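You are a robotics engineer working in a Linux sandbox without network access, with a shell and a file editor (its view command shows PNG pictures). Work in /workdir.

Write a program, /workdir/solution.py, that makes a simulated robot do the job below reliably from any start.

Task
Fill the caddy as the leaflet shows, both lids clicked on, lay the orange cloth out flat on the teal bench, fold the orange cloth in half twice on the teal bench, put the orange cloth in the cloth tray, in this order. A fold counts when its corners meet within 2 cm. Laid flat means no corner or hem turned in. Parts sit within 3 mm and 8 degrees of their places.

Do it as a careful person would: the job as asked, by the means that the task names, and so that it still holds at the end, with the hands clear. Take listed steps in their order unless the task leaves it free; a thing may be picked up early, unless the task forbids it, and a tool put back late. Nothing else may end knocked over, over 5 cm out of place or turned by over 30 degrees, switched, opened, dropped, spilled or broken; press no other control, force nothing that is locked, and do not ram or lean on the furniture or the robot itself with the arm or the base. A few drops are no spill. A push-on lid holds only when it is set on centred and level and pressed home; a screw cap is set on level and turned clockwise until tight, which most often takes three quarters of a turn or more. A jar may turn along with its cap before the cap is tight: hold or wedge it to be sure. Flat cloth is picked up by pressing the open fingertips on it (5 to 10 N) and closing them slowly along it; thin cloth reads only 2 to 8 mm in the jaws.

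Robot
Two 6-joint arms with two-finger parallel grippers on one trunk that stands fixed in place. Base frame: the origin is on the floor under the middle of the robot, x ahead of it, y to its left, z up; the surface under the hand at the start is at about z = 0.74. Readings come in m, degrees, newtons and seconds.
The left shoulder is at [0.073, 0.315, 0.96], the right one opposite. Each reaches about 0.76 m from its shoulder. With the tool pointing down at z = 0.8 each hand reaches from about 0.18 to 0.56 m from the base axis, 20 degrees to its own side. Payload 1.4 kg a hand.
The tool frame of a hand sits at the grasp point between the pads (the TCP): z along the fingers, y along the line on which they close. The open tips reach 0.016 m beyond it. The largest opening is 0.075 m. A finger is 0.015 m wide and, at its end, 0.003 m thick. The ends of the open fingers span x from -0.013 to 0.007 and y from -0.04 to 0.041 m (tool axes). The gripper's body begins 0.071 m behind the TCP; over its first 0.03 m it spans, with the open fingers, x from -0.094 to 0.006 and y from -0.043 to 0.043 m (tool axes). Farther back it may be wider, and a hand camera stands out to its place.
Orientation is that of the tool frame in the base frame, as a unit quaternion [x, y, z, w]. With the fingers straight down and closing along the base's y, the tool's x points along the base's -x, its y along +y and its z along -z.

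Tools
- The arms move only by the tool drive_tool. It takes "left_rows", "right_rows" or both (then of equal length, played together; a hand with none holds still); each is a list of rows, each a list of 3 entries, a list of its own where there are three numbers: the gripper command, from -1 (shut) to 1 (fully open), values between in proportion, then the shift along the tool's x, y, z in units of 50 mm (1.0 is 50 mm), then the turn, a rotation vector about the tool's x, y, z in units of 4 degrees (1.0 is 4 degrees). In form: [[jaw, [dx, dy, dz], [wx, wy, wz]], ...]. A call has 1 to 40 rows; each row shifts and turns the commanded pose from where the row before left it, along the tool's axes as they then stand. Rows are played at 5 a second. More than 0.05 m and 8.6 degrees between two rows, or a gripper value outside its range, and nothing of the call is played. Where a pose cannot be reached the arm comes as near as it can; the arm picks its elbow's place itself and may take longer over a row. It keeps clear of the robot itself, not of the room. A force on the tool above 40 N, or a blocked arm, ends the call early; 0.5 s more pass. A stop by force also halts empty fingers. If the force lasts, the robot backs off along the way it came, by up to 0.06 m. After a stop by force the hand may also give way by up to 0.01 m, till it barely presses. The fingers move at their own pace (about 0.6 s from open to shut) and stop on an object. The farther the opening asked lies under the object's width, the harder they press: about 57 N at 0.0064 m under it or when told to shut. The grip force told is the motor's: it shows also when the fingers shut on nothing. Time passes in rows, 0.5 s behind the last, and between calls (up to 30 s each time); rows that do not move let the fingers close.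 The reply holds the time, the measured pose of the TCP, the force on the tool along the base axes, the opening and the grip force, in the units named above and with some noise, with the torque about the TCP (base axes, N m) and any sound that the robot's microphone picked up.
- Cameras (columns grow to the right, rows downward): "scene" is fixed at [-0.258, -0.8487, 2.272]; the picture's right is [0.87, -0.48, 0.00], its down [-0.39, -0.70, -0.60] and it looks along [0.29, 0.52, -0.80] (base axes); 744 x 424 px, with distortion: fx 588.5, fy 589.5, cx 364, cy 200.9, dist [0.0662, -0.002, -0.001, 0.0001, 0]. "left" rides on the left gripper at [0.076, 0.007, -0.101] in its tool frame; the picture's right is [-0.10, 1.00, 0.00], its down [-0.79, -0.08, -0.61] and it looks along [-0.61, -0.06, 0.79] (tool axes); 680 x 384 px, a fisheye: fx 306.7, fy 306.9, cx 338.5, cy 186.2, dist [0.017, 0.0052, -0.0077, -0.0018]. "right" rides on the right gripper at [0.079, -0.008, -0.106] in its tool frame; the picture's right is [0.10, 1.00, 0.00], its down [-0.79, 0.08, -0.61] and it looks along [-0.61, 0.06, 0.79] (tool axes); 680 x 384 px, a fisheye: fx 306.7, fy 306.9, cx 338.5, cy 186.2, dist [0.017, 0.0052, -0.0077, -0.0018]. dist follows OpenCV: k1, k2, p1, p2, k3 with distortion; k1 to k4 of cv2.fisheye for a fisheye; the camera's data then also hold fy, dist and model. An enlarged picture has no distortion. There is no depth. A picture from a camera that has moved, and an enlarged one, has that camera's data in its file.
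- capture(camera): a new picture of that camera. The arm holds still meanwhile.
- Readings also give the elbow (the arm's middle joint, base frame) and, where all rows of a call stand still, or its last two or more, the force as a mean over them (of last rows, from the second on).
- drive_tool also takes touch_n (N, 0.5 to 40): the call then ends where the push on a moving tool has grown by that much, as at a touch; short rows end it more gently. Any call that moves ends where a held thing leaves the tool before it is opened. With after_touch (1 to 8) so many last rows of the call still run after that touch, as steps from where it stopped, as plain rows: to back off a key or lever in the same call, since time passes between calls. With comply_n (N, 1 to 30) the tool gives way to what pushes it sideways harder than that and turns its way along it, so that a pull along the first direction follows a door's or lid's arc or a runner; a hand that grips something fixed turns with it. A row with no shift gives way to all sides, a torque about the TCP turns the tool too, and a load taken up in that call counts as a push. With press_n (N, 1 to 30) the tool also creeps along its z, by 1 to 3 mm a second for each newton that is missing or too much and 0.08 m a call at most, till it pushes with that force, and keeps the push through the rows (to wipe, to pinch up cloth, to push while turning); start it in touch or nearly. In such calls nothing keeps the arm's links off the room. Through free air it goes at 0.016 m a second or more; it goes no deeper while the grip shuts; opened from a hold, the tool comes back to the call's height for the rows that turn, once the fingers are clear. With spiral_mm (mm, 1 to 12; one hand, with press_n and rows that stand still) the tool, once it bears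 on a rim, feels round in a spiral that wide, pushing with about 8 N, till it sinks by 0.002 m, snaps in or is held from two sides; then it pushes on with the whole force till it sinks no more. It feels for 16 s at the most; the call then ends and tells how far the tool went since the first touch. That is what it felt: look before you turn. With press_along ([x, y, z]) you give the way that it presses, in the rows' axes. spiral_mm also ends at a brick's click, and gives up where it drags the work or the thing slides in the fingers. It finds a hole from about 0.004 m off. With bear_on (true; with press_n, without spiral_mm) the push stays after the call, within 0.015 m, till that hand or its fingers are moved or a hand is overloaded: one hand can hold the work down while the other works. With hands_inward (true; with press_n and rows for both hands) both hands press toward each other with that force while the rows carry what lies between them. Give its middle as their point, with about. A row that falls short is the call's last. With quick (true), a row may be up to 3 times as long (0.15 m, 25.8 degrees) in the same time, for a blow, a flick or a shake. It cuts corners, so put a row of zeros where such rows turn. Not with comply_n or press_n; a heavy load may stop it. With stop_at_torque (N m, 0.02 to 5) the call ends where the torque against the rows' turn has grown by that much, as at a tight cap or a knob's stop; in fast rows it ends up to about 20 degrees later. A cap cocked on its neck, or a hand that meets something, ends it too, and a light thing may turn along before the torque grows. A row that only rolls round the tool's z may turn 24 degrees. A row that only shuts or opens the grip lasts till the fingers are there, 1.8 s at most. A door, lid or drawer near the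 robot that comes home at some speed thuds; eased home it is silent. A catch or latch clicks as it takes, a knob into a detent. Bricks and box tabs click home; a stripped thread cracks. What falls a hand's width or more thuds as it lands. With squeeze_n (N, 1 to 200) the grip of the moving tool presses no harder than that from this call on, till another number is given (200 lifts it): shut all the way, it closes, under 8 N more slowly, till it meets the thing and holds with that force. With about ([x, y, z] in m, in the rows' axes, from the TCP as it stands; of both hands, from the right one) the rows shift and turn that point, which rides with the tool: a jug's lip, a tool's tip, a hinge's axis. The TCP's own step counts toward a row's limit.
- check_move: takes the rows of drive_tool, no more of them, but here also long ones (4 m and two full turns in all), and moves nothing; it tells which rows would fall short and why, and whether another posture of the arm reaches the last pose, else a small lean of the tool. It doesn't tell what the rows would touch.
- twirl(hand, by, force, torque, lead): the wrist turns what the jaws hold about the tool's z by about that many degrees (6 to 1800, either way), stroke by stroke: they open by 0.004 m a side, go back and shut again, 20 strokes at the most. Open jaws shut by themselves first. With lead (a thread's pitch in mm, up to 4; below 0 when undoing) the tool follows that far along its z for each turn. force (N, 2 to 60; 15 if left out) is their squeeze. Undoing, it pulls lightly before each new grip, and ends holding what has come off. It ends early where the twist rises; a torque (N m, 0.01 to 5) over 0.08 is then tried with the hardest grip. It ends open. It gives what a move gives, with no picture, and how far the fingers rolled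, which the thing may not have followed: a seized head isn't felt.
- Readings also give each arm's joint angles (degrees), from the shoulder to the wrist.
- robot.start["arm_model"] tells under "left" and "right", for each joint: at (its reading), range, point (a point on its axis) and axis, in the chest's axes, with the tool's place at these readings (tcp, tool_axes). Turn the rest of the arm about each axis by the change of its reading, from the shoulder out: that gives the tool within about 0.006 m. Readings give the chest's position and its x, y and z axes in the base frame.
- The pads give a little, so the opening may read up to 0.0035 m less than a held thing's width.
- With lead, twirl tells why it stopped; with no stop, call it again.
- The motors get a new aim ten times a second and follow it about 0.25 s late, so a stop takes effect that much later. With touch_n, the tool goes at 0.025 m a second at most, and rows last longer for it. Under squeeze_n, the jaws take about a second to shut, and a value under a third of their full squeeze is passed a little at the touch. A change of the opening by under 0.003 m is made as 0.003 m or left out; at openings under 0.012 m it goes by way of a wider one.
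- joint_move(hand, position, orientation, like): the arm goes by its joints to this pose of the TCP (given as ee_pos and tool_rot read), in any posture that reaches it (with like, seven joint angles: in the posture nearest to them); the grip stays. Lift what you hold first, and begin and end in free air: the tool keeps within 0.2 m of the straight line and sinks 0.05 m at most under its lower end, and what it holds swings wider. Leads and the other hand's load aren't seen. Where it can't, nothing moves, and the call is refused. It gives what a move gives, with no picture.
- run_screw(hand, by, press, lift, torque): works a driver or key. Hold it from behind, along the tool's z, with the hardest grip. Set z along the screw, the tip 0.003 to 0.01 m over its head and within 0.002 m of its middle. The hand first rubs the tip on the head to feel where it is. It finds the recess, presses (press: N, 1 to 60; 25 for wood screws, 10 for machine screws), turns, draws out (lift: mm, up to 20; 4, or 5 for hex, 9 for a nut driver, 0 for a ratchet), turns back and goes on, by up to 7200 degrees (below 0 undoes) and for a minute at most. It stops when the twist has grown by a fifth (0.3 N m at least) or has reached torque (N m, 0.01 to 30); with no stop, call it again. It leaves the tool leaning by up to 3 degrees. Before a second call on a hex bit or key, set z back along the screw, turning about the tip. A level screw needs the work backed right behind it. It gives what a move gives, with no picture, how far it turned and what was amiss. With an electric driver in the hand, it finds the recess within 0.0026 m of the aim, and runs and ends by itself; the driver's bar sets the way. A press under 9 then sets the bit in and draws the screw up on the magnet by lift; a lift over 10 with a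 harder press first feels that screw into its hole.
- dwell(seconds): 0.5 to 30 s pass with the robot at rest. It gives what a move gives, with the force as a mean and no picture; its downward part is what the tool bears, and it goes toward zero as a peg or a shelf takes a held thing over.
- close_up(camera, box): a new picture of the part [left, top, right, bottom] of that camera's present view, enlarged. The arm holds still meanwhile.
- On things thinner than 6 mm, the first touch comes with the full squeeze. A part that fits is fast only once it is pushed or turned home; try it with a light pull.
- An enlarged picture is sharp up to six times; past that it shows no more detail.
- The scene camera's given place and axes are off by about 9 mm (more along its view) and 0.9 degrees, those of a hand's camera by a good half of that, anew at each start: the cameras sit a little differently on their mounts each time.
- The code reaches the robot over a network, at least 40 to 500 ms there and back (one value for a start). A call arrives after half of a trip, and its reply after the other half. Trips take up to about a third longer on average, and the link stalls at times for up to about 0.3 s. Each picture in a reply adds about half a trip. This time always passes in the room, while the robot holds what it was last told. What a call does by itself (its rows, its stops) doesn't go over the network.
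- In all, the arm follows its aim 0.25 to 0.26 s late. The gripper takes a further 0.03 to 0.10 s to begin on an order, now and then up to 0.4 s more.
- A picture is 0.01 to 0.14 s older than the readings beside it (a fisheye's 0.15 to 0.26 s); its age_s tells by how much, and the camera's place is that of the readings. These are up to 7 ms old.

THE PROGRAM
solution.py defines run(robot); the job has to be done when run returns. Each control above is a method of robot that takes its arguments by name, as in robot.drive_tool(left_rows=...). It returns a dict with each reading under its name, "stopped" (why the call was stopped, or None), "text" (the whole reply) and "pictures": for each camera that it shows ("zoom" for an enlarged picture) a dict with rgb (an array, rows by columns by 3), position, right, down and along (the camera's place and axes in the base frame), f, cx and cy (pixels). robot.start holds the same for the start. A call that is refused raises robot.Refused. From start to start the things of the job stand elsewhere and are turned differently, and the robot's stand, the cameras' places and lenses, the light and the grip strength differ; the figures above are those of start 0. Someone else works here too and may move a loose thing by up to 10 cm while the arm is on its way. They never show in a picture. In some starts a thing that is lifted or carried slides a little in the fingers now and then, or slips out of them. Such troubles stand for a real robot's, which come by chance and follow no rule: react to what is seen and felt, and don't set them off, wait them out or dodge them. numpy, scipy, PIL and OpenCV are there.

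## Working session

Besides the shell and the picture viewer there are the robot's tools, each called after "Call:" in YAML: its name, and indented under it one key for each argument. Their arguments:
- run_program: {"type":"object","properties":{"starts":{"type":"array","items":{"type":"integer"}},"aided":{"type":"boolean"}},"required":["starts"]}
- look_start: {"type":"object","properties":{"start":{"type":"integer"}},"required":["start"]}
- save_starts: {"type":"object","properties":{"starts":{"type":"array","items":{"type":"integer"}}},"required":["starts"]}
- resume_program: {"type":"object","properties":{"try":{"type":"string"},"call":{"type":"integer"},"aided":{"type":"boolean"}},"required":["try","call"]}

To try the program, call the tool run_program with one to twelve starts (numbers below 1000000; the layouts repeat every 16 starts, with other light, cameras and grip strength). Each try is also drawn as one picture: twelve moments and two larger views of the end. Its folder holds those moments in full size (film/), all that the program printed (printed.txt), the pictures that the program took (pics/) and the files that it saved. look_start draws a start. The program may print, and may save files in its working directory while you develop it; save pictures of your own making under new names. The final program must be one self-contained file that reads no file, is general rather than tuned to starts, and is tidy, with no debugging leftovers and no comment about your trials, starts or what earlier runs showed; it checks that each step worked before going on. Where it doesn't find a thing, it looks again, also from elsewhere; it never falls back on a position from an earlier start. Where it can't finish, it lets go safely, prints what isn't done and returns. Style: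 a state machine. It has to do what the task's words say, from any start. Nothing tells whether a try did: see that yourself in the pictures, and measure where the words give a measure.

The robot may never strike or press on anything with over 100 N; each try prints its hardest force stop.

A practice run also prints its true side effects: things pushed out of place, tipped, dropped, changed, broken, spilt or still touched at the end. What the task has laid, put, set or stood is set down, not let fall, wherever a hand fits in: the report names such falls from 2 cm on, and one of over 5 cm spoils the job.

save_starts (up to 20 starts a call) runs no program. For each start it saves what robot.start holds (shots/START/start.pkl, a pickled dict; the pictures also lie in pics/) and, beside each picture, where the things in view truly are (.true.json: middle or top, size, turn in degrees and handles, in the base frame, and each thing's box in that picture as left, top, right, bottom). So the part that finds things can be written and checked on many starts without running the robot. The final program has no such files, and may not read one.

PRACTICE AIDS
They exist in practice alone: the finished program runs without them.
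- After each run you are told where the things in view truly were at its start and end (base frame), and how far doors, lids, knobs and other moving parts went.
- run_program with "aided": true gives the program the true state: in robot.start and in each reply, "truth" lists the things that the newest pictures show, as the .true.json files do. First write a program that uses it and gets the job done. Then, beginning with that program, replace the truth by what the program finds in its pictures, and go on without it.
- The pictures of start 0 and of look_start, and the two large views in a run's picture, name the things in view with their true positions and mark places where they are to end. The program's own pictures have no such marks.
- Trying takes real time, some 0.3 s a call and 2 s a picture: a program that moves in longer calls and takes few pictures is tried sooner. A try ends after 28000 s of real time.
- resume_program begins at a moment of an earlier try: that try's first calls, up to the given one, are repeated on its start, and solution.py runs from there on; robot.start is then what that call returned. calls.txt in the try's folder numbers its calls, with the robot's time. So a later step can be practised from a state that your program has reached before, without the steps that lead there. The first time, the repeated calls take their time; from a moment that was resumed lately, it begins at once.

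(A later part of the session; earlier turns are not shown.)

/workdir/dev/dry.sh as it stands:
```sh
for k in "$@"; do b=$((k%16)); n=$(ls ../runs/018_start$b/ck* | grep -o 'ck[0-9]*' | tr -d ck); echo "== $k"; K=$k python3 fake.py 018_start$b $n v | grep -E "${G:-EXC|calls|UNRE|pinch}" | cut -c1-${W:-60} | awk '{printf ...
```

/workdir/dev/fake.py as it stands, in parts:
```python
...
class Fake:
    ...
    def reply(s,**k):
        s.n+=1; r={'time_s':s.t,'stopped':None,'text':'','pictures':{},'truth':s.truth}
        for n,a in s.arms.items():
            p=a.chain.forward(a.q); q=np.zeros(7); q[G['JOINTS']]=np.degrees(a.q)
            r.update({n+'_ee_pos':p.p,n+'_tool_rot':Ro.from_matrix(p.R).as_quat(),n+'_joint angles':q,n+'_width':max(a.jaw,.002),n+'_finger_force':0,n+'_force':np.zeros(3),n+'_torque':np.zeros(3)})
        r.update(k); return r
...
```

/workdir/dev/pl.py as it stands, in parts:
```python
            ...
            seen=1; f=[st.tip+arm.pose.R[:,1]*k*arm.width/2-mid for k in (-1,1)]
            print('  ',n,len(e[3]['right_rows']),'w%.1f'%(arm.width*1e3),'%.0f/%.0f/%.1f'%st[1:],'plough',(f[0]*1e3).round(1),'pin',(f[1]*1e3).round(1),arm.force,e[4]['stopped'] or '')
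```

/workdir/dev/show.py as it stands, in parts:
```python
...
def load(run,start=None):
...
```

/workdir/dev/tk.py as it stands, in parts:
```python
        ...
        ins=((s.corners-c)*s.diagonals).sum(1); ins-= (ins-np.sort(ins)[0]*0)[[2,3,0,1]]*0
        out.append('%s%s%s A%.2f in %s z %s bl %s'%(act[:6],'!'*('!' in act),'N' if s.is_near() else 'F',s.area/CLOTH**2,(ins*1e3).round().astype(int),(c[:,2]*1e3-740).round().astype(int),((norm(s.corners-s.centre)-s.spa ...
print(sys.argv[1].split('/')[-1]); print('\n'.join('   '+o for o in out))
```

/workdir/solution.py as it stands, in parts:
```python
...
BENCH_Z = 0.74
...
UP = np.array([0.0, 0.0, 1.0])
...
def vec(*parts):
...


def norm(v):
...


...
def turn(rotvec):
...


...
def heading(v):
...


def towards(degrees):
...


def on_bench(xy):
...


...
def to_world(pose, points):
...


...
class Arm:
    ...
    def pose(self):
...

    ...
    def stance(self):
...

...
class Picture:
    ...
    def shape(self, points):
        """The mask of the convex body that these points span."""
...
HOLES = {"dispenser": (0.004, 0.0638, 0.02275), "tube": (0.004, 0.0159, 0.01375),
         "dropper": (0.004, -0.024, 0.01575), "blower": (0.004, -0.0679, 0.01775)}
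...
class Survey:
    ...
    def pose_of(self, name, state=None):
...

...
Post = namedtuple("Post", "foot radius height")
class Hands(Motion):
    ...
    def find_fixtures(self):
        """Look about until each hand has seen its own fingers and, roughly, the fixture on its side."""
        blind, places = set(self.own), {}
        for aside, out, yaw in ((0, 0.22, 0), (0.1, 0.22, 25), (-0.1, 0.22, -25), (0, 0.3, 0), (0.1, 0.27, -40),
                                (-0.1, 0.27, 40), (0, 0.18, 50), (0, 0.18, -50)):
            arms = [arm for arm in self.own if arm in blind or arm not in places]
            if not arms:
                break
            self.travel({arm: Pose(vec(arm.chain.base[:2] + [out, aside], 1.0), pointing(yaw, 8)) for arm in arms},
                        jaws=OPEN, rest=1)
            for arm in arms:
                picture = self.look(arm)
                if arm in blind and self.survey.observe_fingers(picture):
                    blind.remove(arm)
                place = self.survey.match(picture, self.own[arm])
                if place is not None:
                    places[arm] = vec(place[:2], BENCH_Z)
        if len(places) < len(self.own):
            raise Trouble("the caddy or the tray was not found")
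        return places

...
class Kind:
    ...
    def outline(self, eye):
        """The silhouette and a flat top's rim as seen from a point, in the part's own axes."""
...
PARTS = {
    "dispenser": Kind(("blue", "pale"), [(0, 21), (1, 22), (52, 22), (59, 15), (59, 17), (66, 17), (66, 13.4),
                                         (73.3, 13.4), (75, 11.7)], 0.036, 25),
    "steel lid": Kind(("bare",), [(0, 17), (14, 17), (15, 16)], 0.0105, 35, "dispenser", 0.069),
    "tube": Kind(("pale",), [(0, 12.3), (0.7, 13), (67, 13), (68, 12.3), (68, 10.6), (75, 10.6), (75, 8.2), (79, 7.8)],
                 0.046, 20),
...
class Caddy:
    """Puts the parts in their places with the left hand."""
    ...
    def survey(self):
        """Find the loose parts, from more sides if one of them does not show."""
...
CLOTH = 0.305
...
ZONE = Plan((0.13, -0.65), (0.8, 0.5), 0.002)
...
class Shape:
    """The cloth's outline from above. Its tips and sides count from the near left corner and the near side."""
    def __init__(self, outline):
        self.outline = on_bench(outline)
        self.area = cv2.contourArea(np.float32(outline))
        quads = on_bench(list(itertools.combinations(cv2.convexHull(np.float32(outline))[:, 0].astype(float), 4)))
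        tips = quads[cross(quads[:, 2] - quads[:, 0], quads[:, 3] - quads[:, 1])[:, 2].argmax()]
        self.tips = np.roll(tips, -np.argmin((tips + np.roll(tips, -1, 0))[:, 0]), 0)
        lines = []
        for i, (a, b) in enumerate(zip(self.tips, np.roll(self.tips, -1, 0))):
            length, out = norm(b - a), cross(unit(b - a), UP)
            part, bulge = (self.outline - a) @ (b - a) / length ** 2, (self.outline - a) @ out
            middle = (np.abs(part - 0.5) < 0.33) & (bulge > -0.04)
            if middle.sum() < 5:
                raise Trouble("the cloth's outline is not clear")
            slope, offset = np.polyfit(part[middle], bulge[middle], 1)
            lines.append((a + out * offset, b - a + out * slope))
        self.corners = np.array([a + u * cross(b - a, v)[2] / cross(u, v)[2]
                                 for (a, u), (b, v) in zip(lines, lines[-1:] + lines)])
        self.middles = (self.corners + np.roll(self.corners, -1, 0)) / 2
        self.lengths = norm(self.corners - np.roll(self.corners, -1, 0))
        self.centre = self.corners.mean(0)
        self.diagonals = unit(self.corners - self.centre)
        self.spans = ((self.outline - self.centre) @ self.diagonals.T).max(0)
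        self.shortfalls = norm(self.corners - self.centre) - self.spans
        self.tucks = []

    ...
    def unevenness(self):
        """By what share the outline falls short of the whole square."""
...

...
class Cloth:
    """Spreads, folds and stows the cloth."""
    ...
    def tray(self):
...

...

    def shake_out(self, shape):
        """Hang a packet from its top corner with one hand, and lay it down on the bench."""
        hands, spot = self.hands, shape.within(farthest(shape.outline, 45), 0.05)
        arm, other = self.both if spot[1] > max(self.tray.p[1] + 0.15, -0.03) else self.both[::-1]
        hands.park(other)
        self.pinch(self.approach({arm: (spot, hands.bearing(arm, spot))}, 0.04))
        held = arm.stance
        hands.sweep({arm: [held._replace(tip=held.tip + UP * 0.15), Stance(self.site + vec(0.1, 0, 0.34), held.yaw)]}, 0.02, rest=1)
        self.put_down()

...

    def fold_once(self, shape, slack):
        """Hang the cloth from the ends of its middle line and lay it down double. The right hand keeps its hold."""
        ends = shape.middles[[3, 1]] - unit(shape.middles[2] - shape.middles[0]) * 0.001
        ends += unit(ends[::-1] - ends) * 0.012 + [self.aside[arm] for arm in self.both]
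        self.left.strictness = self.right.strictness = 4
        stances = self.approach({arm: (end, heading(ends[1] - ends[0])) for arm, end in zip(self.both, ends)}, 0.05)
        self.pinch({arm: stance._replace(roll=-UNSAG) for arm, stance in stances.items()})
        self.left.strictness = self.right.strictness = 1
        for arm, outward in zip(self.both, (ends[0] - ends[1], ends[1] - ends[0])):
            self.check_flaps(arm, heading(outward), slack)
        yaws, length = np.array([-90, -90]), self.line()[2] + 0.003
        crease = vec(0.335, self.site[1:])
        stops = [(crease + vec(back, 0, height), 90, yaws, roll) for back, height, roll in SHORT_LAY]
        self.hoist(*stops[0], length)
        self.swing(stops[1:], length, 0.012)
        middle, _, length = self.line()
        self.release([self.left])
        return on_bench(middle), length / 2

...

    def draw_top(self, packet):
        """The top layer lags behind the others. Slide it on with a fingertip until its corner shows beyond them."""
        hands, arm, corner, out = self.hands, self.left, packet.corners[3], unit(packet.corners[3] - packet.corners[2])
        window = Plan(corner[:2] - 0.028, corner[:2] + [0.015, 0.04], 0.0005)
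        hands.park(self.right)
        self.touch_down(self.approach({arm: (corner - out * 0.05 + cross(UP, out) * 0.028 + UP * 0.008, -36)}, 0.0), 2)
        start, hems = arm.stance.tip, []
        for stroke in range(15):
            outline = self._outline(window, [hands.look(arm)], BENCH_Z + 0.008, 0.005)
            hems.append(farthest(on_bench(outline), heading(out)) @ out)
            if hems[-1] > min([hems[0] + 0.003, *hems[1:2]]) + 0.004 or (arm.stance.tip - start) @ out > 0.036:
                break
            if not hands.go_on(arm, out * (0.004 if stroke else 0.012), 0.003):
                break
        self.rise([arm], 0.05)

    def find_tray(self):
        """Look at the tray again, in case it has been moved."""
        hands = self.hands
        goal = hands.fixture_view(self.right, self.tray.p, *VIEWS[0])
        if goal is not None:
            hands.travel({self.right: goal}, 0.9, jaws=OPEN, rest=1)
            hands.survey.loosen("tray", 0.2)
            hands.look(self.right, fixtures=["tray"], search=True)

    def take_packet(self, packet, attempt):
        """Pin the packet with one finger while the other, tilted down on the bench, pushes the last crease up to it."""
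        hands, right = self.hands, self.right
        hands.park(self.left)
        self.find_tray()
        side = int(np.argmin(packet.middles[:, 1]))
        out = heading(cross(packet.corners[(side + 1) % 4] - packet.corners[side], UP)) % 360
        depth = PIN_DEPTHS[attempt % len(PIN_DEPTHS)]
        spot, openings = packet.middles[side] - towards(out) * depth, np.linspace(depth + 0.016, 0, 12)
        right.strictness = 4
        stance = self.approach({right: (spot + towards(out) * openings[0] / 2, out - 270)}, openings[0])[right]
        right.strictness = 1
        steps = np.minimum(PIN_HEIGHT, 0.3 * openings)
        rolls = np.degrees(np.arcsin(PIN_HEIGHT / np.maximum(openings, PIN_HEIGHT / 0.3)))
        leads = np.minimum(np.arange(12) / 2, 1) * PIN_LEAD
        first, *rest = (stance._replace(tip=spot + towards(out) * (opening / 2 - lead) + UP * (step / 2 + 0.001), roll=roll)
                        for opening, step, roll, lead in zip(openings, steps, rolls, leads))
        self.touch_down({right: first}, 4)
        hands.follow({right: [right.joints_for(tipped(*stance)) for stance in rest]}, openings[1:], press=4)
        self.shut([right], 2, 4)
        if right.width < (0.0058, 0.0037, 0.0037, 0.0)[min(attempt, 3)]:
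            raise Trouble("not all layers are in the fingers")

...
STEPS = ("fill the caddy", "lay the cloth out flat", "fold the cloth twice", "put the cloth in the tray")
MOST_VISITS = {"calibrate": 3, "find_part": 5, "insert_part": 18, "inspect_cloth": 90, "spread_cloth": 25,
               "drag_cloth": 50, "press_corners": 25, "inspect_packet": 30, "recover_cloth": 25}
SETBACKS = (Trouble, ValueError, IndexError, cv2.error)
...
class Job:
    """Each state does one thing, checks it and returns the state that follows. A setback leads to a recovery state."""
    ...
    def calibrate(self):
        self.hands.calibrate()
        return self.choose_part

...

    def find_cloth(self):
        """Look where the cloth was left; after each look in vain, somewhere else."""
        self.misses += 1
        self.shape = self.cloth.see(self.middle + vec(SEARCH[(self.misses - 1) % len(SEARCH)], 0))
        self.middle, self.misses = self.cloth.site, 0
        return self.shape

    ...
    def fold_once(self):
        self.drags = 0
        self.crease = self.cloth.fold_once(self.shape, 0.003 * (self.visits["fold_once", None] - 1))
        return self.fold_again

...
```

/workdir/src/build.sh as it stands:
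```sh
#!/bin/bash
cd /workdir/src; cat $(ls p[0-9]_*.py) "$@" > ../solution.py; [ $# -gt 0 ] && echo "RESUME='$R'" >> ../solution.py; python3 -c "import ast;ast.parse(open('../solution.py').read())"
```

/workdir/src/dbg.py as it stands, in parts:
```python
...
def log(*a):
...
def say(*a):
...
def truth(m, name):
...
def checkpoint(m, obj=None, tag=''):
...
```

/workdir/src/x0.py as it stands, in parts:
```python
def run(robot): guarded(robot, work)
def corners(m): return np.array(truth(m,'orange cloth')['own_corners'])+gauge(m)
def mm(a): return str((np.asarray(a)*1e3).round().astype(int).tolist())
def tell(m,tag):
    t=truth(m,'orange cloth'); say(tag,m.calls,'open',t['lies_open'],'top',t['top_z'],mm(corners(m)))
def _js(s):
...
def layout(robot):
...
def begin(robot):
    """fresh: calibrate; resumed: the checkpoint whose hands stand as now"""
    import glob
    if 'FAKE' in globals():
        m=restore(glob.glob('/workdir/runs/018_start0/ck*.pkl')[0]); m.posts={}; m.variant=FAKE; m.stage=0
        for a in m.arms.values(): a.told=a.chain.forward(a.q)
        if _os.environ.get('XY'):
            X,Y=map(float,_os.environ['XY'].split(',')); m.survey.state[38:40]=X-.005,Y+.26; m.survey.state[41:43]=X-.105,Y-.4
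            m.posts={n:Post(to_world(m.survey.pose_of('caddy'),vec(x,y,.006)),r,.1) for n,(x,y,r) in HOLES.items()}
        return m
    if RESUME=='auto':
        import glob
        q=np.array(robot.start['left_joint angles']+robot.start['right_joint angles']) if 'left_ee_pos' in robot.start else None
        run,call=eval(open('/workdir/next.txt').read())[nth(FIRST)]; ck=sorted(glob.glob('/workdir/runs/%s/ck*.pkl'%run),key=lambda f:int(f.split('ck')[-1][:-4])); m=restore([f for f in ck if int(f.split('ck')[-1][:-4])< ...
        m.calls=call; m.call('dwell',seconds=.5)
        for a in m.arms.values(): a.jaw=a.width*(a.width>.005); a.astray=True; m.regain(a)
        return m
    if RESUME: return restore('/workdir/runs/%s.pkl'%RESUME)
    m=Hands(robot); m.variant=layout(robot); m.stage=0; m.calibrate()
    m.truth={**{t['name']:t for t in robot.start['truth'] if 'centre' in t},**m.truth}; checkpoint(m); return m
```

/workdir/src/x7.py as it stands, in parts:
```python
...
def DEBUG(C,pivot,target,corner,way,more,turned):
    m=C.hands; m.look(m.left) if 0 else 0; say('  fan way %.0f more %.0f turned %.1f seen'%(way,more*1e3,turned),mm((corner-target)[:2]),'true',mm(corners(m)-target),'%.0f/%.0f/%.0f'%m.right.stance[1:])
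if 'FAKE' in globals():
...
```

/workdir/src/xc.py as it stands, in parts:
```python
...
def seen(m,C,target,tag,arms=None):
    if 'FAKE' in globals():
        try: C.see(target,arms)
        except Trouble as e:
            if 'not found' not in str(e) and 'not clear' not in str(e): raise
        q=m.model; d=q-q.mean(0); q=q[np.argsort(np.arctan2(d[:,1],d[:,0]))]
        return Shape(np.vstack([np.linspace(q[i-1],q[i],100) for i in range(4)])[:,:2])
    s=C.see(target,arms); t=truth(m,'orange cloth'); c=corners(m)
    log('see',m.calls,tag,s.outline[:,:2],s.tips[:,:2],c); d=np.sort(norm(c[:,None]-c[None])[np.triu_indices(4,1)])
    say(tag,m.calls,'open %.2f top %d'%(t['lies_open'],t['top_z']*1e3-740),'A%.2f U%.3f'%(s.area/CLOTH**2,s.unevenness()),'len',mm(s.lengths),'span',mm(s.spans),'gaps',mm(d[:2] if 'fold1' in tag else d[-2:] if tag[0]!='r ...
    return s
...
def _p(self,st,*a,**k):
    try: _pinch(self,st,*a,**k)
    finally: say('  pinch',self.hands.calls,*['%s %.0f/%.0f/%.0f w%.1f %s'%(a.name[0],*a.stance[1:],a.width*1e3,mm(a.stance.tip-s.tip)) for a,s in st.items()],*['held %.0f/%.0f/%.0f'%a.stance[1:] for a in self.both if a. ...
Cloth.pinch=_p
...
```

```bash
cd /workdir/src; cat > z0.py <<'E'

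def aided(m): return bool(getattr(m,'truth',None)) and 'orange cloth' in m.truth
def rect(p,hx,hy,yaw=0):
    q=p+np.array([[1,1,0],[-1,1,0],[-1,-1,0],[1,-1,0.]])*[hx,hy,0]@turn(UP*np.radians(yaw)).T
    return Shape(np.vstack([np.linspace(q[i-1],q[i],100) for i in range(4)])[:,:2])
_see=Cloth.see
def _s(self,target):
    m=self.hands
    if 'FAKE' in globals():
        try: _see(self,target)
        except Trouble as e:
            if 'not found' not in str(e) and 'not clear' not in str(e): raise
        return rect(target,*SCRIPT.pop(0))
    s=_see(self,target); tag='tray' if target[1]<self.tray.p[1]+.1 else STATE[0][8:]; txt=''; c=s.corners
    if aided(m):
        t=truth(m,'orange cloth'); c=corners(m)
        if tag=='cloth' and s.area>.9*CLOTH**2: m.order=[int(np.argmin(norm((c-k)[:,:2]))) for k in s.corners]
        c=c[getattr(m,'order',slice(None))]; d=norm(c[:,None]-c[None]); e=norm((c[:,None]-c[None])[...,:2])
        txt='open %.2f top %d'%(t['lies_open'],t['top_z']*1e3-740)
        if tag!='cloth': txt+=' MAX %d xy %d %s'%(d.max()*1e3,e.max()*1e3,mm(c-c.mean(0)*[1,1,0]-UP*BENCH_Z))
    log('see',m.calls,tag,s.outline[:,:2],s.tips[:,:2],c)
    say('see',tag,m.calls,'A%.2f U%.3f'%(s.area/CLOTH**2,s.unevenness()),'at',mm(s.centre[:2]),'len',mm(s.lengths),'blunt',mm(norm(s.corners-s.centre)-s.spans),txt)
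    return s
Cloth.see=_s
_keen=keenness; KEEN=[]
def keenness(o,t):
    k=_keen(o,t) if 'FAKE' not in globals() else FAKEKEEN.pop(0) if FAKEKEEN else 90; KEEN.append(k); log('keen',JOB[0].hands.calls,o[:,:2],t); return k
FAKEKEEN=eval(_os.environ.get('KE','[]'))
_ft=Cloth.find_tucks
def _f(self,s,slack):
    m=self.hands; KEEN.clear()
    try: _ft(self,s,slack)
    finally:
        txt=''
        if aided(m):
            c=corners(m); c=c[[int(np.argmin(norm((c-k)[:,:2]))) for k in s.corners]]; c=c-vec(np.median((c-s.corners)[:,:2],0),0); txt='in %s z %s'%(mm(((s.corners-c)*s.diagonals).sum(1)),mm(c[:,2]-BENCH_Z))
        say('  tucks',m.calls,[int(t) for t in s.tucks],'keen0132',[int(k) for k in KEEN],'blunt',mm(norm(s.corners-s.centre)-s.spans),txt)
Cloth.find_tucks=_f
_pinch=Cloth.pinch
def _p(self,st,*a,**k):
    try: _pinch(self,st,*a,**k)
    finally: say('  pinch',self.hands.calls,*['%s %.0f/%.0f/%.0f w%.1f %s'%(a.name[0],*a.stance[1:],a.width*1e3,mm(a.stance.tip)) for a,s in st.items()])
Cloth.pinch=_p
_cf=Cloth.check_flaps
def _c(self,arm,*a):
    if 'FAKE' in globals(): return
    try: _cf(self,arm,*a)
    finally:
        m=self.hands
        if aided(m): c=corners(m)[getattr(m,'order',slice(None))]; say('  flaps',arm.name[0],m.calls,'w%.1f'%(arm.width*1e3),mm((c-on_bench(arm.stance.tip))[[0,3] if arm.name=='left' else [1,2]]))
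Cloth.check_flaps=_c
_sh=Cloth.shut
def _sh2(self,*a):
    _sh(self,*a)
    if STATE[0]=='take_packet': say('  shut w%.1f %.0f/%.0f/%.0f'%(self.right.width*1e3,*self.right.stance[1:]))
Cloth.shut=_sh2
def rel(m,P):
    c=corners(m)[getattr(m,'order',slice(None))]-P; return mm(c)
_far=farthest
def farthest(points,way):
    r=_far(points,way); m=JOB[0].hands
    if STATE[0]=='fold_again': say('     seen',m.calls,mm((r-JOB[0].crease[0])[:2]))
    if STATE[0]=='draw_top' and aided(m) and 'FAKE' not in globals():
        o=JOB[0].shape.corners[3]; arm=min(m.own,key=lambda a:a.pose.p[2]); c=corners(m)[getattr(m,'order',slice(None))]
        say('  top',m.calls,arm.name[0],'%.0f/%.0f'%arm.stance[1:3],'tip',mm(arm.stance.tip-o),'hem %.1f'%((r-o)[1]*1e3),mm(c-o))
    return r
_ol=Cloth._outline
def _lo(plan,pictures,*a,**k):
    m=JOB[0].hands
    if STATE[0]=='fold_again':
        P=JOB[0].crease[0]; say('  far',m.calls,'held',mm((m.right.stance.tip-P)),'%.0f/%.0f/%.0f'%m.right.stance[1:],'cam',mm(pictures[0].pose.p-P),rel(m,P) if aided(m) and 'FAKE' not in globals() else '')
    return _ol(plan,pictures,*a,**k)
Cloth._outline=staticmethod(_lo)
if 'FAKE' in globals():
    def _fo(plan,pictures,z=0,least=0,colour=0):
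        if least: return np.array([plan.low]*3)
        if plan is ZONE: return _ol(plan,pictures)
        m=JOB[0].hands; P=JOB[0].crease[0]; h=on_bench(m.right.stance.tip); w=heading(h-P)
        return np.vstack([np.linspace(c,c-d,50) for c in ((h+towards(w)*.01+towards(w-90)*.136)[:2],(P+[.138,.152,0])[:2]) for d in ([.1,0],[0,.1])])
    Cloth._outline=staticmethod(_fo)
    SCRIPT=eval(_os.environ.get('S','[]'))
STATE=['']; JOB=[None]
def wrap(name):
    f=getattr(Job,name)
    def g(self):
        m=self.hands; STATE[0]=name; JOB[0]=self; self.next=name
        if name=='find_tray' and getattr(self,'cloth_only',0): m.posts={n:Post(to_world(m.survey.pose_of('caddy'),vec(x,y,.006)),r,.1) for n,(x,y,r) in HOLES.items()}
        if getattr(m,'calls',0)>CAP+50*(ONLY=='caddy') and self.steps_done<2 and name!='finish': say('CAP'); return None
        if name in MARK and hasattr(m,'calls'): checkpoint(m,self,name)
        elif name not in QUIET: say('>',name,getattr(m,'calls',0),self.part or '')
        try: return f(self)
        except Exception as e:
            say('TROUBLE',name,m.calls,repr(e),[(x.name,x.lineno) for x in _tb.extract_tb(e.__traceback__)][2:] if not isinstance(e,Trouble) else _tb.extract_tb(e.__traceback__)[-2].name,m.reply['text'][:160] if m.reply.get('stopped') else ''); raise
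    g.__name__=name; setattr(Job,name,g)
MARK=('choose_part','spread_cloth','drag_cloth','press_corners','shake_out','fold_once','fold_again','draw_top','take_packet'); QUIET=('inspect_cloth','inspect_packet')
def work(robot):
    global ONLY
    if ONLY=='mixed': ONLY='cloth' if 'FAKE' in globals() or layout(robot)%16 in (2,4,8,15) else 'caddy'
    for n in [n for n in vars(Job) if n[0]!='_' and n not in('run','find_cloth')]: wrap(n)
    job=Job(robot)
    if 'FAKE' in globals():
        o=begin(robot); job.hands=o; job.caddy=Caddy(o); job.cloth=Cloth(o); job.next='choose_part'; o.maps={}; o.truth={}
    else:
        job.hands.truth={t['name']:t for t in robot.start.get('truth',[]) if 'centre' in t}; job.next='calibrate'
    if ONLY=='cloth': job.caddy.seated=list(PARTS); job.cloth_only=True
    if ONLY=='caddy': job.find_tray=job.finish
    job.run(getattr(job,job.next))
ONLY='mixed'
CAP=290
E
R= ./build.sh dbg.py x0.py z0.py; cd ../dev; KE='[90,90,130,90]' S='[(.09,.11,10)]+[(.152,.152)]*4+[(.076,.076)]*20' XY=.54,0 G="TROU|EXC|calls|done|check|tucks|press" W=150 bash dry.sh 0 | tr '|' '\n' | head -14; cd /tmp; python3 - <<'E'
import runpy,pickle
g=runpy.run_path('/workdir/solution.py')
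import glob
class R: pass
for s in (2,11,9):
    r=R(); r.start=pickle.load(open(f'/workdir/shots/{s}/start.pkl','rb')); r.start['truth']=g['_js'](s); print(g['layout'](r))
E
```

```text
== 0
The job is done. 
 calls 328 t 519 
 checkpoint 30 choose_part t=66 
 checkpoint 38 spread_cloth t=6 
 checkpoint 61 drag_cloth t=58 
 checkpoint 75 drag_cloth t=82 
   tucks 96 [3] keen0132 [90, 90, 130, 90] blunt [0, 0, 0, 0] in [95, 107, 134, 161] z [3, 1, 1, 1] 
 checkpoint 96 press_corners t=110 
   tucks 118 [] keen0132 [90, 90, 90, 90] blunt [0, 0, 0, 0] in [95, 107, 134, 161] z [3, 1, 1, 1] 
 checkpoint 118 fold_once t=142 
 checkpoint 129 fold_again t=173 
 checkpoint 151 draw_top t=232 
 checkpoint 182 take_packet t=265 
2
11
9
```

Call:
run_program:
  starts: [226,232,200,242,196,244,248,255,146,239,155,249]
  aided: true

```text
start 226: the program ran to its end; ended at 609 s after 322 calls; force stops 0; side effects: none; picture: runs/111_start226/film.png
truly, at the start (base frame, m): blue pump dispenser middle [0.413, 0.322, 0.777], turned -68.0 degrees; white swab tube middle [0.389, 0.248, 0.779], turned -22.0 degrees; yellow cleaner dropper middle [0.452, 0.469, 0.785], turned -152.0 degrees; red dust blower middle [0.48, 0.157, 0.79], turned -32.0 degrees; steel dispenser lid middle [0.352, 0.42, 0.747], turned -159.0 degrees; green tube lid middle [0.309, 0.345, 0.747], turned 142.0 degrees; orange cloth middle [0.433, -0.058, 0.758], its own corners [[0.456, -0.034, 0.741], [0.484, -0.102, 0.741], [0.317, -0.062, 0.741], [0.383, 0.083, 0.742]], 31% lying open; teal bench top [0.54, 0.05, 0.74], turned -90.0 degrees; cloth tray top [0.435, -0.35, 0.744], turned -90.0 degrees; cleaning caddy middle [0.535, 0.31, 0.753], turned -90.0 degrees; cloth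 tray middle [0.435, -0.35, 0.752], turned -90.0 degrees; leaflet middle [0.71, 0.327, 0.873], turned -91.0 degrees
truly, at the end (base frame, m): blue pump dispenser middle [0.413, 0.322, 0.777], turned -68.0 degrees; white swab tube middle [0.389, 0.248, 0.779], turned -22.0 degrees; yellow cleaner dropper middle [0.452, 0.469, 0.785], turned -152.0 degrees; red dust blower middle [0.48, 0.157, 0.79], turned -32.0 degrees; steel dispenser lid middle [0.352, 0.42, 0.747], turned -159.0 degrees; green tube lid middle [0.309, 0.345, 0.747], turned 142.0 degrees; orange cloth middle [0.443, -0.362, 0.747], its own corners [[0.518, -0.291, 0.745], [0.516, -0.289, 0.745], [0.517, -0.289, 0.746], [0.513, -0.285, 0.746]], 27% lying open; teal bench top [0.54, 0.05, 0.74], turned -90.0 degrees; cloth tray top [0.435, -0.35, 0.744], turned -90.0 degrees; cloth tray middle [0.435, -0.35, 0.752], turned -90.0 degrees; cleaning caddy middle [0.535, 0.31, 0.753], turned -90.0 degrees
take_packet: not all layers are in the fingers
take_packet: not all layers are in the fingers
The job is done.

start 232: the program ran to its end; ended at 573 s after 300 calls; force stops 0; side effects: none; picture: runs/111_start232/film.png
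truly, at the start (base frame, m): blue pump dispenser middle [0.388, 0.235, 0.777], turned -68.0 degrees; white swab tube middle [0.254, 0.307, 0.779], turned 134.0 degrees; yellow cleaner dropper middle [0.346, 0.366, 0.785], turned -122.0 degrees; red dust blower middle [0.467, 0.152, 0.79], turned 127.0 degrees; steel dispenser lid middle [0.299, 0.154, 0.747], turned 71.0 degrees; green tube lid middle [0.482, 0.479, 0.747], turned 112.0 degrees; orange cloth middle [0.379, -0.032, 0.758], its own corners [[0.409, -0.001, 0.741], [0.431, -0.084, 0.74], [0.26, -0.059, 0.741], [0.309, 0.101, 0.743]], 31% lying open; teal bench top [0.49, 0.05, 0.74], turned -90.0 degrees; cloth tray top [0.385, -0.35, 0.744], turned -90.0 degrees; cleaning caddy middle [0.485, 0.31, 0.753], turned -90.0 degrees; cloth tray middle [0.385, -0.35, 0.752], turned -90.0 degrees; leaflet middle [0.674, 0.42, 0.873], turned -92.0 degrees
truly, at the end (base frame, m): blue pump dispenser middle [0.388, 0.235, 0.777], turned -68.0 degrees; white swab tube middle [0.254, 0.307, 0.779], turned 134.0 degrees; yellow cleaner dropper middle [0.346, 0.366, 0.785], turned -122.0 degrees; red dust blower middle [0.454, 0.091, 0.762], turned 167.0 degrees; steel dispenser lid middle [0.299, 0.154, 0.747], turned 71.0 degrees; green tube lid middle [0.482, 0.479, 0.747], turned 112.0 degrees; orange cloth middle [0.429, -0.053, 0.741], its own corners [[0.588, 0.096, 0.741], [0.586, -0.211, 0.741], [0.27, -0.21, 0.741], [0.278, 0.103, 0.75]], 98% lying open; teal bench top [0.49, 0.05, 0.74], turned -90.0 degrees; cloth tray top [0.385, -0.35, 0.744], turned -90.0 degrees; cloth tray middle [0.385, -0.35, 0.752], turned -90.0 degrees; cleaning caddy middle [0.485, 0.31, 0.753], turned -90.0 degrees

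start 200: the program ran to its end; ended at 695 s after 294 calls; force stops 0; side effects: wiping cloth is still touched; picture: runs/111_start200/film.png
truly, at the start (base frame, m): blue pump dispenser middle [0.388, 0.235, 0.777], turned -68.0 degrees; white swab tube middle [0.254, 0.307, 0.779], turned 134.0 degrees; yellow cleaner dropper middle [0.346, 0.366, 0.785], turned -122.0 degrees; red dust blower middle [0.467, 0.152, 0.79], turned 127.0 degrees; steel dispenser lid middle [0.299, 0.154, 0.747], turned 71.0 degrees; green tube lid middle [0.482, 0.479, 0.747], turned 112.0 degrees; orange cloth middle [0.379, -0.032, 0.758], its own corners [[0.409, -0.001, 0.741], [0.431, -0.084, 0.74], [0.26, -0.059, 0.741], [0.309, 0.101, 0.743]], 31% lying open; teal bench top [0.49, 0.05, 0.74], turned -90.0 degrees; cloth tray top [0.385, -0.35, 0.744], turned -90.0 degrees; cleaning caddy middle [0.485, 0.31, 0.753], turned -90.0 degrees; leaflet middle [0.674, 0.42, 0.873], turned -92.0 degrees; cloth tray middle [0.385, -0.35, 0.752], turned -90.0 degrees
truly, at the end (base frame, m): blue pump dispenser middle [0.388, 0.235, 0.777], turned -68.0 degrees; white swab tube middle [0.254, 0.307, 0.779], turned 134.0 degrees; red dust blower middle [0.467, 0.152, 0.79], turned 125.0 degrees; steel dispenser lid middle [0.299, 0.154, 0.747], turned 71.0 degrees; green tube lid middle [0.482, 0.479, 0.747], turned 112.0 degrees; orange cloth middle [0.396, -0.042, 0.743], its own corners [[0.558, -0.183, 0.745], [0.271, -0.178, 0.741], [0.245, 0.079, 0.741], [0.534, 0.108, 0.75]], 88% lying open; teal bench top [0.49, 0.05, 0.74], turned -90.0 degrees; cloth tray top [0.385, -0.35, 0.744], turned -90.0 degrees; cleaning caddy middle [0.485, 0.31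, 0.753], turned -90.0 degrees; cloth tray middle [0.385, -0.35, 0.752], turned -90.0 degrees; leaflet middle [0.674, 0.42, 0.873], turned -92.0 degrees
spread_cloth: the cloth is not in the fingers
spread_cloth: the cloth is not in the fingers

start 242: the program ran to its end; ended at 727 s after 336 calls; force stops 0; side effects: none; picture: runs/111_start242/film.png
truly, at the start (base frame, m): blue pump dispenser middle [0.413, 0.322, 0.777], turned -68.0 degrees; white swab tube middle [0.389, 0.248, 0.779], turned -22.0 degrees; yellow cleaner dropper middle [0.452, 0.469, 0.785], turned -152.0 degrees; red dust blower middle [0.48, 0.157, 0.79], turned -32.0 degrees; steel dispenser lid middle [0.352, 0.42, 0.747], turned -159.0 degrees; green tube lid middle [0.309, 0.345, 0.747], turned 142.0 degrees; orange cloth middle [0.433, -0.058, 0.758], its own corners [[0.456, -0.034, 0.741], [0.484, -0.102, 0.741], [0.317, -0.062, 0.741], [0.383, 0.083, 0.742]], 31% lying open; teal bench top [0.54, 0.05, 0.74], turned -90.0 degrees; cloth tray top [0.435, -0.35, 0.744], turned -90.0 degrees; cloth tray middle [0.435, -0.35, 0.752], turned -90.0 degrees; cleaning caddy middle [0.535, 0.31, 0.753], turned -90.0 degrees
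truly, at the end (base frame, m): blue pump dispenser middle [0.413, 0.322, 0.777], turned -68.0 degrees; white swab tube middle [0.389, 0.248, 0.779], turned -22.0 degrees; yellow cleaner dropper middle [0.452, 0.469, 0.785], turned -152.0 degrees; red dust blower middle [0.541, 0.15, 0.761], turned -85.0 degrees; steel dispenser lid middle [0.352, 0.42, 0.747], turned -159.0 degrees; green tube lid middle [0.309, 0.345, 0.747], turned 142.0 degrees; orange cloth middle [0.439, -0.367, 0.748], its own corners [[0.51, -0.287, 0.747], [0.506, -0.294, 0.748], [0.512, -0.292, 0.745], [0.509, -0.292, 0.746]], 26% lying open; teal bench top [0.54, 0.05, 0.74], turned -90.0 degrees; cloth tray top [0.435, -0.35, 0.744], turned -90.0 degrees; cloth tray middle [0.435, -0.35, 0.752], turned -90.0 degrees; cleaning caddy middle [0.535, 0.31, 0.753], turned -90.0 degrees
The job is done.

start 196: the program ran to its end; ended at 574 s after 261 calls; force stops 0; side effects: none; picture: runs/111_start196/film.png
truly, at the start (base frame, m): blue pump dispenser middle [0.353, 0.221, 0.777], turned -99.0 degrees; white swab tube middle [0.337, 0.405, 0.779], turned -62.0 degrees; yellow cleaner dropper middle [0.336, 0.497, 0.785], turned -129.0 degrees; red dust blower middle [0.235, 0.38, 0.79], turned -4.0 degrees; steel dispenser lid middle [0.251, 0.295, 0.747], turned -146.0 degrees; green tube lid middle [0.488, 0.452, 0.747], turned 153.0 degrees; orange cloth middle [0.409, -0.073, 0.757], its own corners [[0.433, -0.067, 0.741], [0.447, -0.13, 0.74], [0.293, -0.056, 0.741], [0.367, 0.072, 0.742]], 31% lying open; teal bench top [0.49, 0.05, 0.74], turned -90.0 degrees; cloth tray top [0.385, -0.35, 0.744], turned -90.0 degrees; cleaning caddy middle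 [0.485, 0.31, 0.753], turned -90.0 degrees; cloth tray middle [0.385, -0.35, 0.752], turned -90.0 degrees; leaflet middle [0.649, 0.372, 0.873], turned -93.0 degrees
truly, at the end (base frame, m): blue pump dispenser middle [0.353, 0.221, 0.777], turned -99.0 degrees; white swab tube middle [0.337, 0.405, 0.779], turned -62.0 degrees; yellow cleaner dropper middle [0.336, 0.497, 0.785], turned -129.0 degrees; red dust blower middle [0.235, 0.38, 0.79], turned -4.0 degrees; steel dispenser lid middle [0.251, 0.295, 0.747], turned -146.0 degrees; green tube lid middle [0.488, 0.452, 0.747], turned 153.0 degrees; orange cloth middle [0.387, -0.356, 0.747], its own corners [[0.462, -0.285, 0.747], [0.461, -0.285, 0.756], [0.461, -0.291, 0.754], [0.462, -0.286, 0.745]], 25% lying open; teal bench top [0.49, 0.05, 0.74], turned -90.0 degrees; cloth tray top [0.385, -0.35, 0.744], turned -90.0 degrees; cloth tray middle [0.385, -0.35, 0.752], turned -90.0 degrees; cleaning caddy middle [0.485, 0.31, 0.753], turned -90.0 degrees; leaflet middle [0.649, 0.372, 0.873], turned -93.0 degrees
The job is done.

start 244: the program ran to its end; ended at 661 s after 301 calls; force stops 0; side effects: none; picture: runs/111_start244/film.png
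truly, at the start (base frame, m): blue pump dispenser middle [0.353, 0.221, 0.777], turned -99.0 degrees; white swab tube middle [0.337, 0.405, 0.779], turned -62.0 degrees; yellow cleaner dropper middle [0.336, 0.497, 0.785], turned -129.0 degrees; red dust blower middle [0.235, 0.38, 0.79], turned -4.0 degrees; steel dispenser lid middle [0.251, 0.295, 0.747], turned -146.0 degrees; green tube lid middle [0.488, 0.452, 0.747], turned 153.0 degrees; orange cloth middle [0.409, -0.073, 0.757], its own corners [[0.433, -0.067, 0.741], [0.447, -0.13, 0.74], [0.293, -0.056, 0.741], [0.367, 0.072, 0.742]], 31% lying open; teal bench top [0.49, 0.05, 0.74], turned -90.0 degrees; cloth tray top [0.385, -0.35, 0.744], turned -90.0 degrees; cloth tray middle [0.385, -0.35, 0.752], turned -90.0 degrees; cleaning caddy middle [0.485, 0.31, 0.753], turned -90.0 degrees
truly, at the end (base frame, m): blue pump dispenser middle [0.353, 0.221, 0.777], turned -99.0 degrees; white swab tube middle [0.337, 0.405, 0.779], turned -62.0 degrees; yellow cleaner dropper middle [0.336, 0.497, 0.785], turned -129.0 degrees; red dust blower middle [0.235, 0.38, 0.79], turned -4.0 degrees; steel dispenser lid middle [0.251, 0.295, 0.747], turned -146.0 degrees; green tube lid middle [0.488, 0.452, 0.747], turned 153.0 degrees; orange cloth middle [0.388, -0.361, 0.748], its own corners [[0.466, -0.282, 0.745], [0.463, -0.281, 0.745], [0.45, -0.279, 0.747], [0.451, -0.294, 0.756]], 26% lying open; teal bench top [0.49, 0.05, 0.74], turned -90.0 degrees; cloth tray top [0.385, -0.35, 0.744], turned -90.0 degrees; cloth tray middle [0.385, -0.35, 0.752], turned -90.0 degrees; cleaning caddy middle [0.485, 0.31, 0.753], turned -90.0 degrees; leaflet middle [0.649, 0.372, 0.873], turned -93.0 degrees
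spread_cloth: the cloth is not in the fingers
take_packet: not all layers are in the fingers
The job is done.

start 248: the program ran to its end; ended at 948 s after 406 calls; force stops 0; side effects: none; picture: runs/111_start248/film.png
truly, at the start (base frame, m): blue pump dispenser middle [0.388, 0.235, 0.777], turned -68.0 degrees; white swab tube middle [0.254, 0.307, 0.779], turned 134.0 degrees; yellow cleaner dropper middle [0.346, 0.366, 0.785], turned -122.0 degrees; red dust blower middle [0.467, 0.152, 0.79], turned 127.0 degrees; steel dispenser lid middle [0.299, 0.154, 0.747], turned 71.0 degrees; green tube lid middle [0.482, 0.479, 0.747], turned 112.0 degrees; orange cloth middle [0.379, -0.032, 0.758], its own corners [[0.409, -0.001, 0.741], [0.431, -0.084, 0.74], [0.26, -0.059, 0.741], [0.309, 0.101, 0.743]], 31% lying open; teal bench top [0.49, 0.05, 0.74], turned -90.0 degrees; cloth tray top [0.385, -0.35, 0.744], turned -90.0 degrees; cleaning caddy middle [0.485, 0.31, 0.753], turned -90.0 degrees; cloth tray middle [0.385, -0.35, 0.752], turned -90.0 degrees; leaflet middle [0.674, 0.42, 0.873], turned -92.0 degrees
truly, at the end (base frame, m): blue pump dispenser middle [0.388, 0.235, 0.777], turned -68.0 degrees; white swab tube middle [0.254, 0.307, 0.779], turned 134.0 degrees; yellow cleaner dropper middle [0.346, 0.366, 0.785], turned -122.0 degrees; red dust blower middle [0.467, 0.152, 0.79], turned 127.0 degrees; steel dispenser lid middle [0.317, 0.152, 0.757], turned 54.0 degrees; green tube lid middle [0.482, 0.479, 0.747], turned 112.0 degrees; orange cloth middle [0.387, -0.357, 0.748], its own corners [[0.452, -0.285, 0.755], [0.455, -0.275, 0.745], [0.452, -0.277, 0.746], [0.44, -0.271, 0.759]], 26%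 lying open; teal bench top [0.49, 0.05, 0.74], turned -90.0 degrees; cloth tray top [0.385, -0.35, 0.744], turned -90.0 degrees; cloth tray middle [0.385, -0.35, 0.752], turned -90.0 degrees; cleaning caddy middle [0.485, 0.31, 0.753], turned -90.0 degrees; leaflet middle [0.674, 0.42, 0.873], turned -92.0 degrees
drag_cloth: the left hand finds no room at [0.573 0.114 0.741]
take_packet: not all layers are in the fingers
The job is done.

start 255: the program ran to its end; ended at 653 s after 298 calls; force stops 1, the hardest at 40 N; side effects: none; picture: runs/111_start255/film.png
truly, at the start (base frame, m): blue pump dispenser middle [0.392, 0.356, 0.777], turned -26.0 degrees; white swab tube middle [0.351, 0.418, 0.779], turned 91.0 degrees; yellow cleaner dropper middle [0.483, 0.571, 0.785], turned 5.0 degrees; red dust blower middle [0.448, 0.204, 0.79], turned -113.0 degrees; steel dispenser lid middle [0.279, 0.338, 0.747], turned -62.0 degrees; green tube lid middle [0.328, 0.493, 0.747], turned 177.0 degrees; orange cloth middle [0.458, -0.008, 0.756], its own corners [[0.499, 0.055, 0.741], [0.535, -0.02, 0.741], [0.359, -0.071, 0.741], [0.341, 0.103, 0.743]], 34% lying open; teal bench top [0.49, 0.1, 0.74], turned -90.0 degrees; cloth tray top [0.385, -0.3, 0.744], turned -90.0 degrees; cloth tray middle [0.385, -0.3, 0.752], turned -90.0 degrees; cleaning caddy middle [0.485, 0.36, 0.753], turned -90.0 degrees
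truly, at the end (base frame, m): white swab tube middle [0.351, 0.418, 0.779], turned 91.0 degrees; yellow cleaner dropper middle [0.483, 0.571, 0.785], turned 5.0 degrees; red dust blower middle [0.48, 0.235, 0.762], turned 105.0 degrees; green tube lid middle [0.328, 0.493, 0.747], turned 177.0 degrees; orange cloth middle [0.445, 0.011, 0.742], its own corners [[0.287, 0.17, 0.741], [0.583, 0.149, 0.741], [0.599, -0.148, 0.746], [0.29, -0.135, 0.753]], 96% lying open; teal bench top [0.49, 0.1, 0.74], turned -90.0 degrees; cleaning caddy middle [0.485, 0.36, 0.753], turned -90.0 degrees; cloth tray middle [0.385, -0.3, 0.752], turned -90.0 degrees; leaflet middle [0.68, 0.434, 0.873], turned -91.0 degrees

start 146: the program ran to its end; ended at 538 s after 254 calls; force stops 0; side effects: none; picture: runs/111_start146/film.png
truly, at the start (base frame, m): blue pump dispenser middle [0.413, 0.322, 0.777], turned -68.0 degrees; white swab tube middle [0.389, 0.248, 0.779], turned -22.0 degrees; yellow cleaner dropper middle [0.452, 0.469, 0.785], turned -152.0 degrees; red dust blower middle [0.48, 0.157, 0.79], turned -32.0 degrees; steel dispenser lid middle [0.352, 0.42, 0.747], turned -159.0 degrees; green tube lid middle [0.309, 0.345, 0.747], turned 142.0 degrees; orange cloth middle [0.433, -0.058, 0.758], its own corners [[0.456, -0.034, 0.741], [0.484, -0.102, 0.741], [0.317, -0.062, 0.741], [0.383, 0.083, 0.742]], 31% lying open; teal bench top [0.54, 0.05, 0.74], turned -90.0 degrees; cloth tray top [0.435, -0.35, 0.744], turned -90.0 degrees; cleaning caddy middle [0.535, 0.31, 0.753], turned -90.0 degrees; leaflet middle [0.71, 0.327, 0.873], turned -91.0 degrees; cloth tray middle [0.435, -0.35, 0.752], turned -90.0 degrees
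truly, at the end (base frame, m): blue pump dispenser middle [0.413, 0.322, 0.777], turned -68.0 degrees; white swab tube middle [0.389, 0.248, 0.779], turned -22.0 degrees; yellow cleaner dropper middle [0.452, 0.469, 0.785], turned -152.0 degrees; red dust blower middle [0.48, 0.157, 0.79], turned -32.0 degrees; steel dispenser lid middle [0.352, 0.42, 0.747], turned -159.0 degrees; green tube lid middle [0.309, 0.345, 0.747], turned 142.0 degrees; orange cloth middle [0.437, -0.357, 0.747], its own corners [[0.506, -0.274, 0.745], [0.505, -0.274, 0.745], [0.499, -0.277, 0.748], [0.49, -0.299, 0.748]], 26% lying open; teal bench top [0.54, 0.05, 0.74], turned -90.0 degrees; cloth tray top [0.435, -0.35, 0.744], turned -90.0 degrees; cloth tray middle [0.435, -0.35, 0.752], turned -90.0 degrees; cleaning caddy middle [0.535, 0.31, 0.753], turned -90.0 degrees
The job is done.

start 239: the program ran to its end; ended at 737 s after 352 calls; force stops 0; side effects: none; picture: runs/111_start239/film.png
truly, at the start (base frame, m): blue pump dispenser middle [0.392, 0.356, 0.777], turned -26.0 degrees; white swab tube middle [0.351, 0.418, 0.779], turned 91.0 degrees; yellow cleaner dropper middle [0.483, 0.571, 0.785], turned 5.0 degrees; red dust blower middle [0.448, 0.204, 0.79], turned -113.0 degrees; steel dispenser lid middle [0.279, 0.338, 0.747], turned -62.0 degrees; green tube lid middle [0.328, 0.493, 0.747], turned 177.0 degrees; orange cloth middle [0.458, -0.008, 0.756], its own corners [[0.499, 0.055, 0.741], [0.535, -0.02, 0.741], [0.359, -0.071, 0.741], [0.341, 0.103, 0.743]], 34% lying open; teal bench top [0.49, 0.1, 0.74], turned -90.0 degrees; cloth tray top [0.385, -0.3, 0.744], turned -90.0 degrees; cleaning caddy middle [0.485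, 0.36, 0.753], turned -90.0 degrees; cloth tray middle [0.385, -0.3, 0.752], turned -90.0 degrees
truly, at the end (base frame, m): blue pump dispenser middle [0.392, 0.356, 0.777], turned -26.0 degrees; white swab tube middle [0.351, 0.418, 0.779], turned 91.0 degrees; yellow cleaner dropper middle [0.483, 0.571, 0.785], turned 5.0 degrees; red dust blower middle [0.448, 0.204, 0.79], turned -113.0 degrees; steel dispenser lid middle [0.279, 0.338, 0.747], turned -62.0 degrees; green tube lid middle [0.328, 0.493, 0.747], turned 177.0 degrees; orange cloth middle [0.394, -0.3, 0.747], its own corners [[0.476, -0.24, 0.756], [0.47, -0.227, 0.749], [0.464, -0.227, 0.748], [0.466, -0.239, 0.759]], 26% lying open; teal bench top [0.49, 0.1, 0.74], turned -90.0 degrees; cloth tray top [0.385, -0.3, 0.744], turned -90.0 degrees; cloth tray middle [0.385, -0.3, 0.752], turned -90.0 degrees; cleaning caddy middle [0.485, 0.36, 0.753], turned -90.0 degrees; leaflet middle [0.68, 0.434, 0.873], turned -91.0 degrees
spread_cloth: the cloth is not in the fingers
The job is done.

start 155: the program ran to its end; ended at 429 s after 220 calls; force stops 0; side effects: none; picture: runs/111_start155/film.png
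truly, at the start (base frame, m): blue pump dispenser middle [0.545, 0.06, 0.777], turned -75.0 degrees; white swab tube middle [0.31, 0.456, 0.779], turned 114.0 degrees; yellow cleaner dropper middle [0.439, 0.453, 0.785], turned -34.0 degrees; red dust blower middle [0.353, 0.261, 0.79], turned 157.0 degrees; steel dispenser lid middle [0.6, 0.155, 0.747], turned -128.0 degrees; green tube lid middle [0.42, 0.24, 0.747], turned -173.0 degrees; orange cloth middle [0.456, -0.045, 0.758], its own corners [[0.481, -0.027, 0.743], [0.493, -0.098, 0.741], [0.345, -0.031, 0.741], [0.421, 0.104, 0.742]], 32% lying open; teal bench top [0.54, 0.05, 0.74], turned -90.0 degrees; cloth tray top [0.435, -0.35, 0.744], turned -90.0 degrees; cloth tray middle [0.435, -0.35, 0.752], turned -90.0 degrees; cleaning caddy middle [0.535, 0.31, 0.753], turned -90.0 degrees
truly, at the end (base frame, m): blue pump dispenser middle [0.539, 0.375, 0.782], turned -72.0 degrees; white swab tube middle [0.54, 0.326, 0.784], turned 30.0 degrees; yellow cleaner dropper middle [0.538, 0.286, 0.79], turned -105.0 degrees; red dust blower middle [0.539, 0.242, 0.795], turned 118.0 degrees; steel dispenser lid middle [0.539, 0.375, 0.821], turned -158.0 degrees; green tube lid middle [0.54, 0.326, 0.825], turned 118.0 degrees; orange cloth middle [0.456, -0.045, 0.758], its own corners [[0.481, -0.027, 0.743], [0.493, -0.098, 0.741], [0.345, -0.031, 0.741], [0.421, 0.104, 0.742]], 32% lying open; teal bench top [0.54, 0.05, 0.74], turned -90.0 degrees; cloth tray top [0.435, -0.35, 0.744], turned -90.0 degrees; cloth tray middle [0.435, -0.35, 0.752], turned -90.0 degrees; cleaning caddy middle [0.535, 0.31, 0.753], turned -90.0 degrees
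Not done: lay the cloth out flat; fold the cloth twice; put the cloth in the tray.

start 249: the program ran to its end; ended at 449 s after 230 calls; force stops 0; side effects: none; picture: runs/111_start249/film.png
truly, at the start (base frame, m): blue pump dispenser middle [0.419, 0.514, 0.777], turned 38.0 degrees; white swab tube middle [0.364, 0.417, 0.779], turned 110.0 degrees; yellow cleaner dropper middle [0.381, 0.652, 0.785], turned 176.0 degrees; red dust blower middle [0.457, 0.261, 0.79], turned 120.0 degrees; steel dispenser lid middle [0.513, 0.63, 0.747], turned -21.0 degrees; green tube lid middle [0.442, 0.333, 0.747], turned -107.0 degrees; orange cloth middle [0.478, 0.11, 0.759], its own corners [[0.499, 0.149, 0.741], [0.555, 0.091, 0.74], [0.4, 0.015, 0.741], [0.365, 0.199, 0.742]], 30% lying open; teal bench top [0.54, 0.2, 0.74], turned -90.0 degrees; cloth tray top [0.435, -0.2, 0.744], turned -90.0 degrees; cloth tray middle [0.435, -0.2, 0.752], turned -90.0 degrees; cleaning caddy middle [0.535, 0.46, 0.753], turned -90.0 degrees
truly, at the end (base frame, m): blue pump dispenser middle [0.539, 0.524, 0.782], turned -12.0 degrees; white swab tube middle [0.54, 0.476, 0.784], turned 28.0 degrees; yellow cleaner dropper middle [0.54, 0.436, 0.79], turned 81.0 degrees; red dust blower middle [0.539, 0.393, 0.795], turned 74.0 degrees; steel dispenser lid middle [0.539, 0.524, 0.821], turned -76.0 degrees; green tube lid middle [0.54, 0.476, 0.825], turned -80.0 degrees; orange cloth middle [0.478, 0.11, 0.759], its own corners [[0.499, 0.149, 0.741], [0.555, 0.091, 0.74], [0.4, 0.015, 0.741], [0.365, 0.199, 0.742]], 30% lying open; teal bench top [0.54, 0.2, 0.74], turned -90.0 degrees; cloth tray top [0.435, -0.2, 0.744], turned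 -90.0 degrees; cleaning caddy middle [0.535, 0.46, 0.753], turned -90.0 degrees; cloth tray middle [0.435, -0.2, 0.752], turned -90.0 degrees
Not done: lay the cloth out flat; fold the cloth twice; put the cloth in the tray.
```

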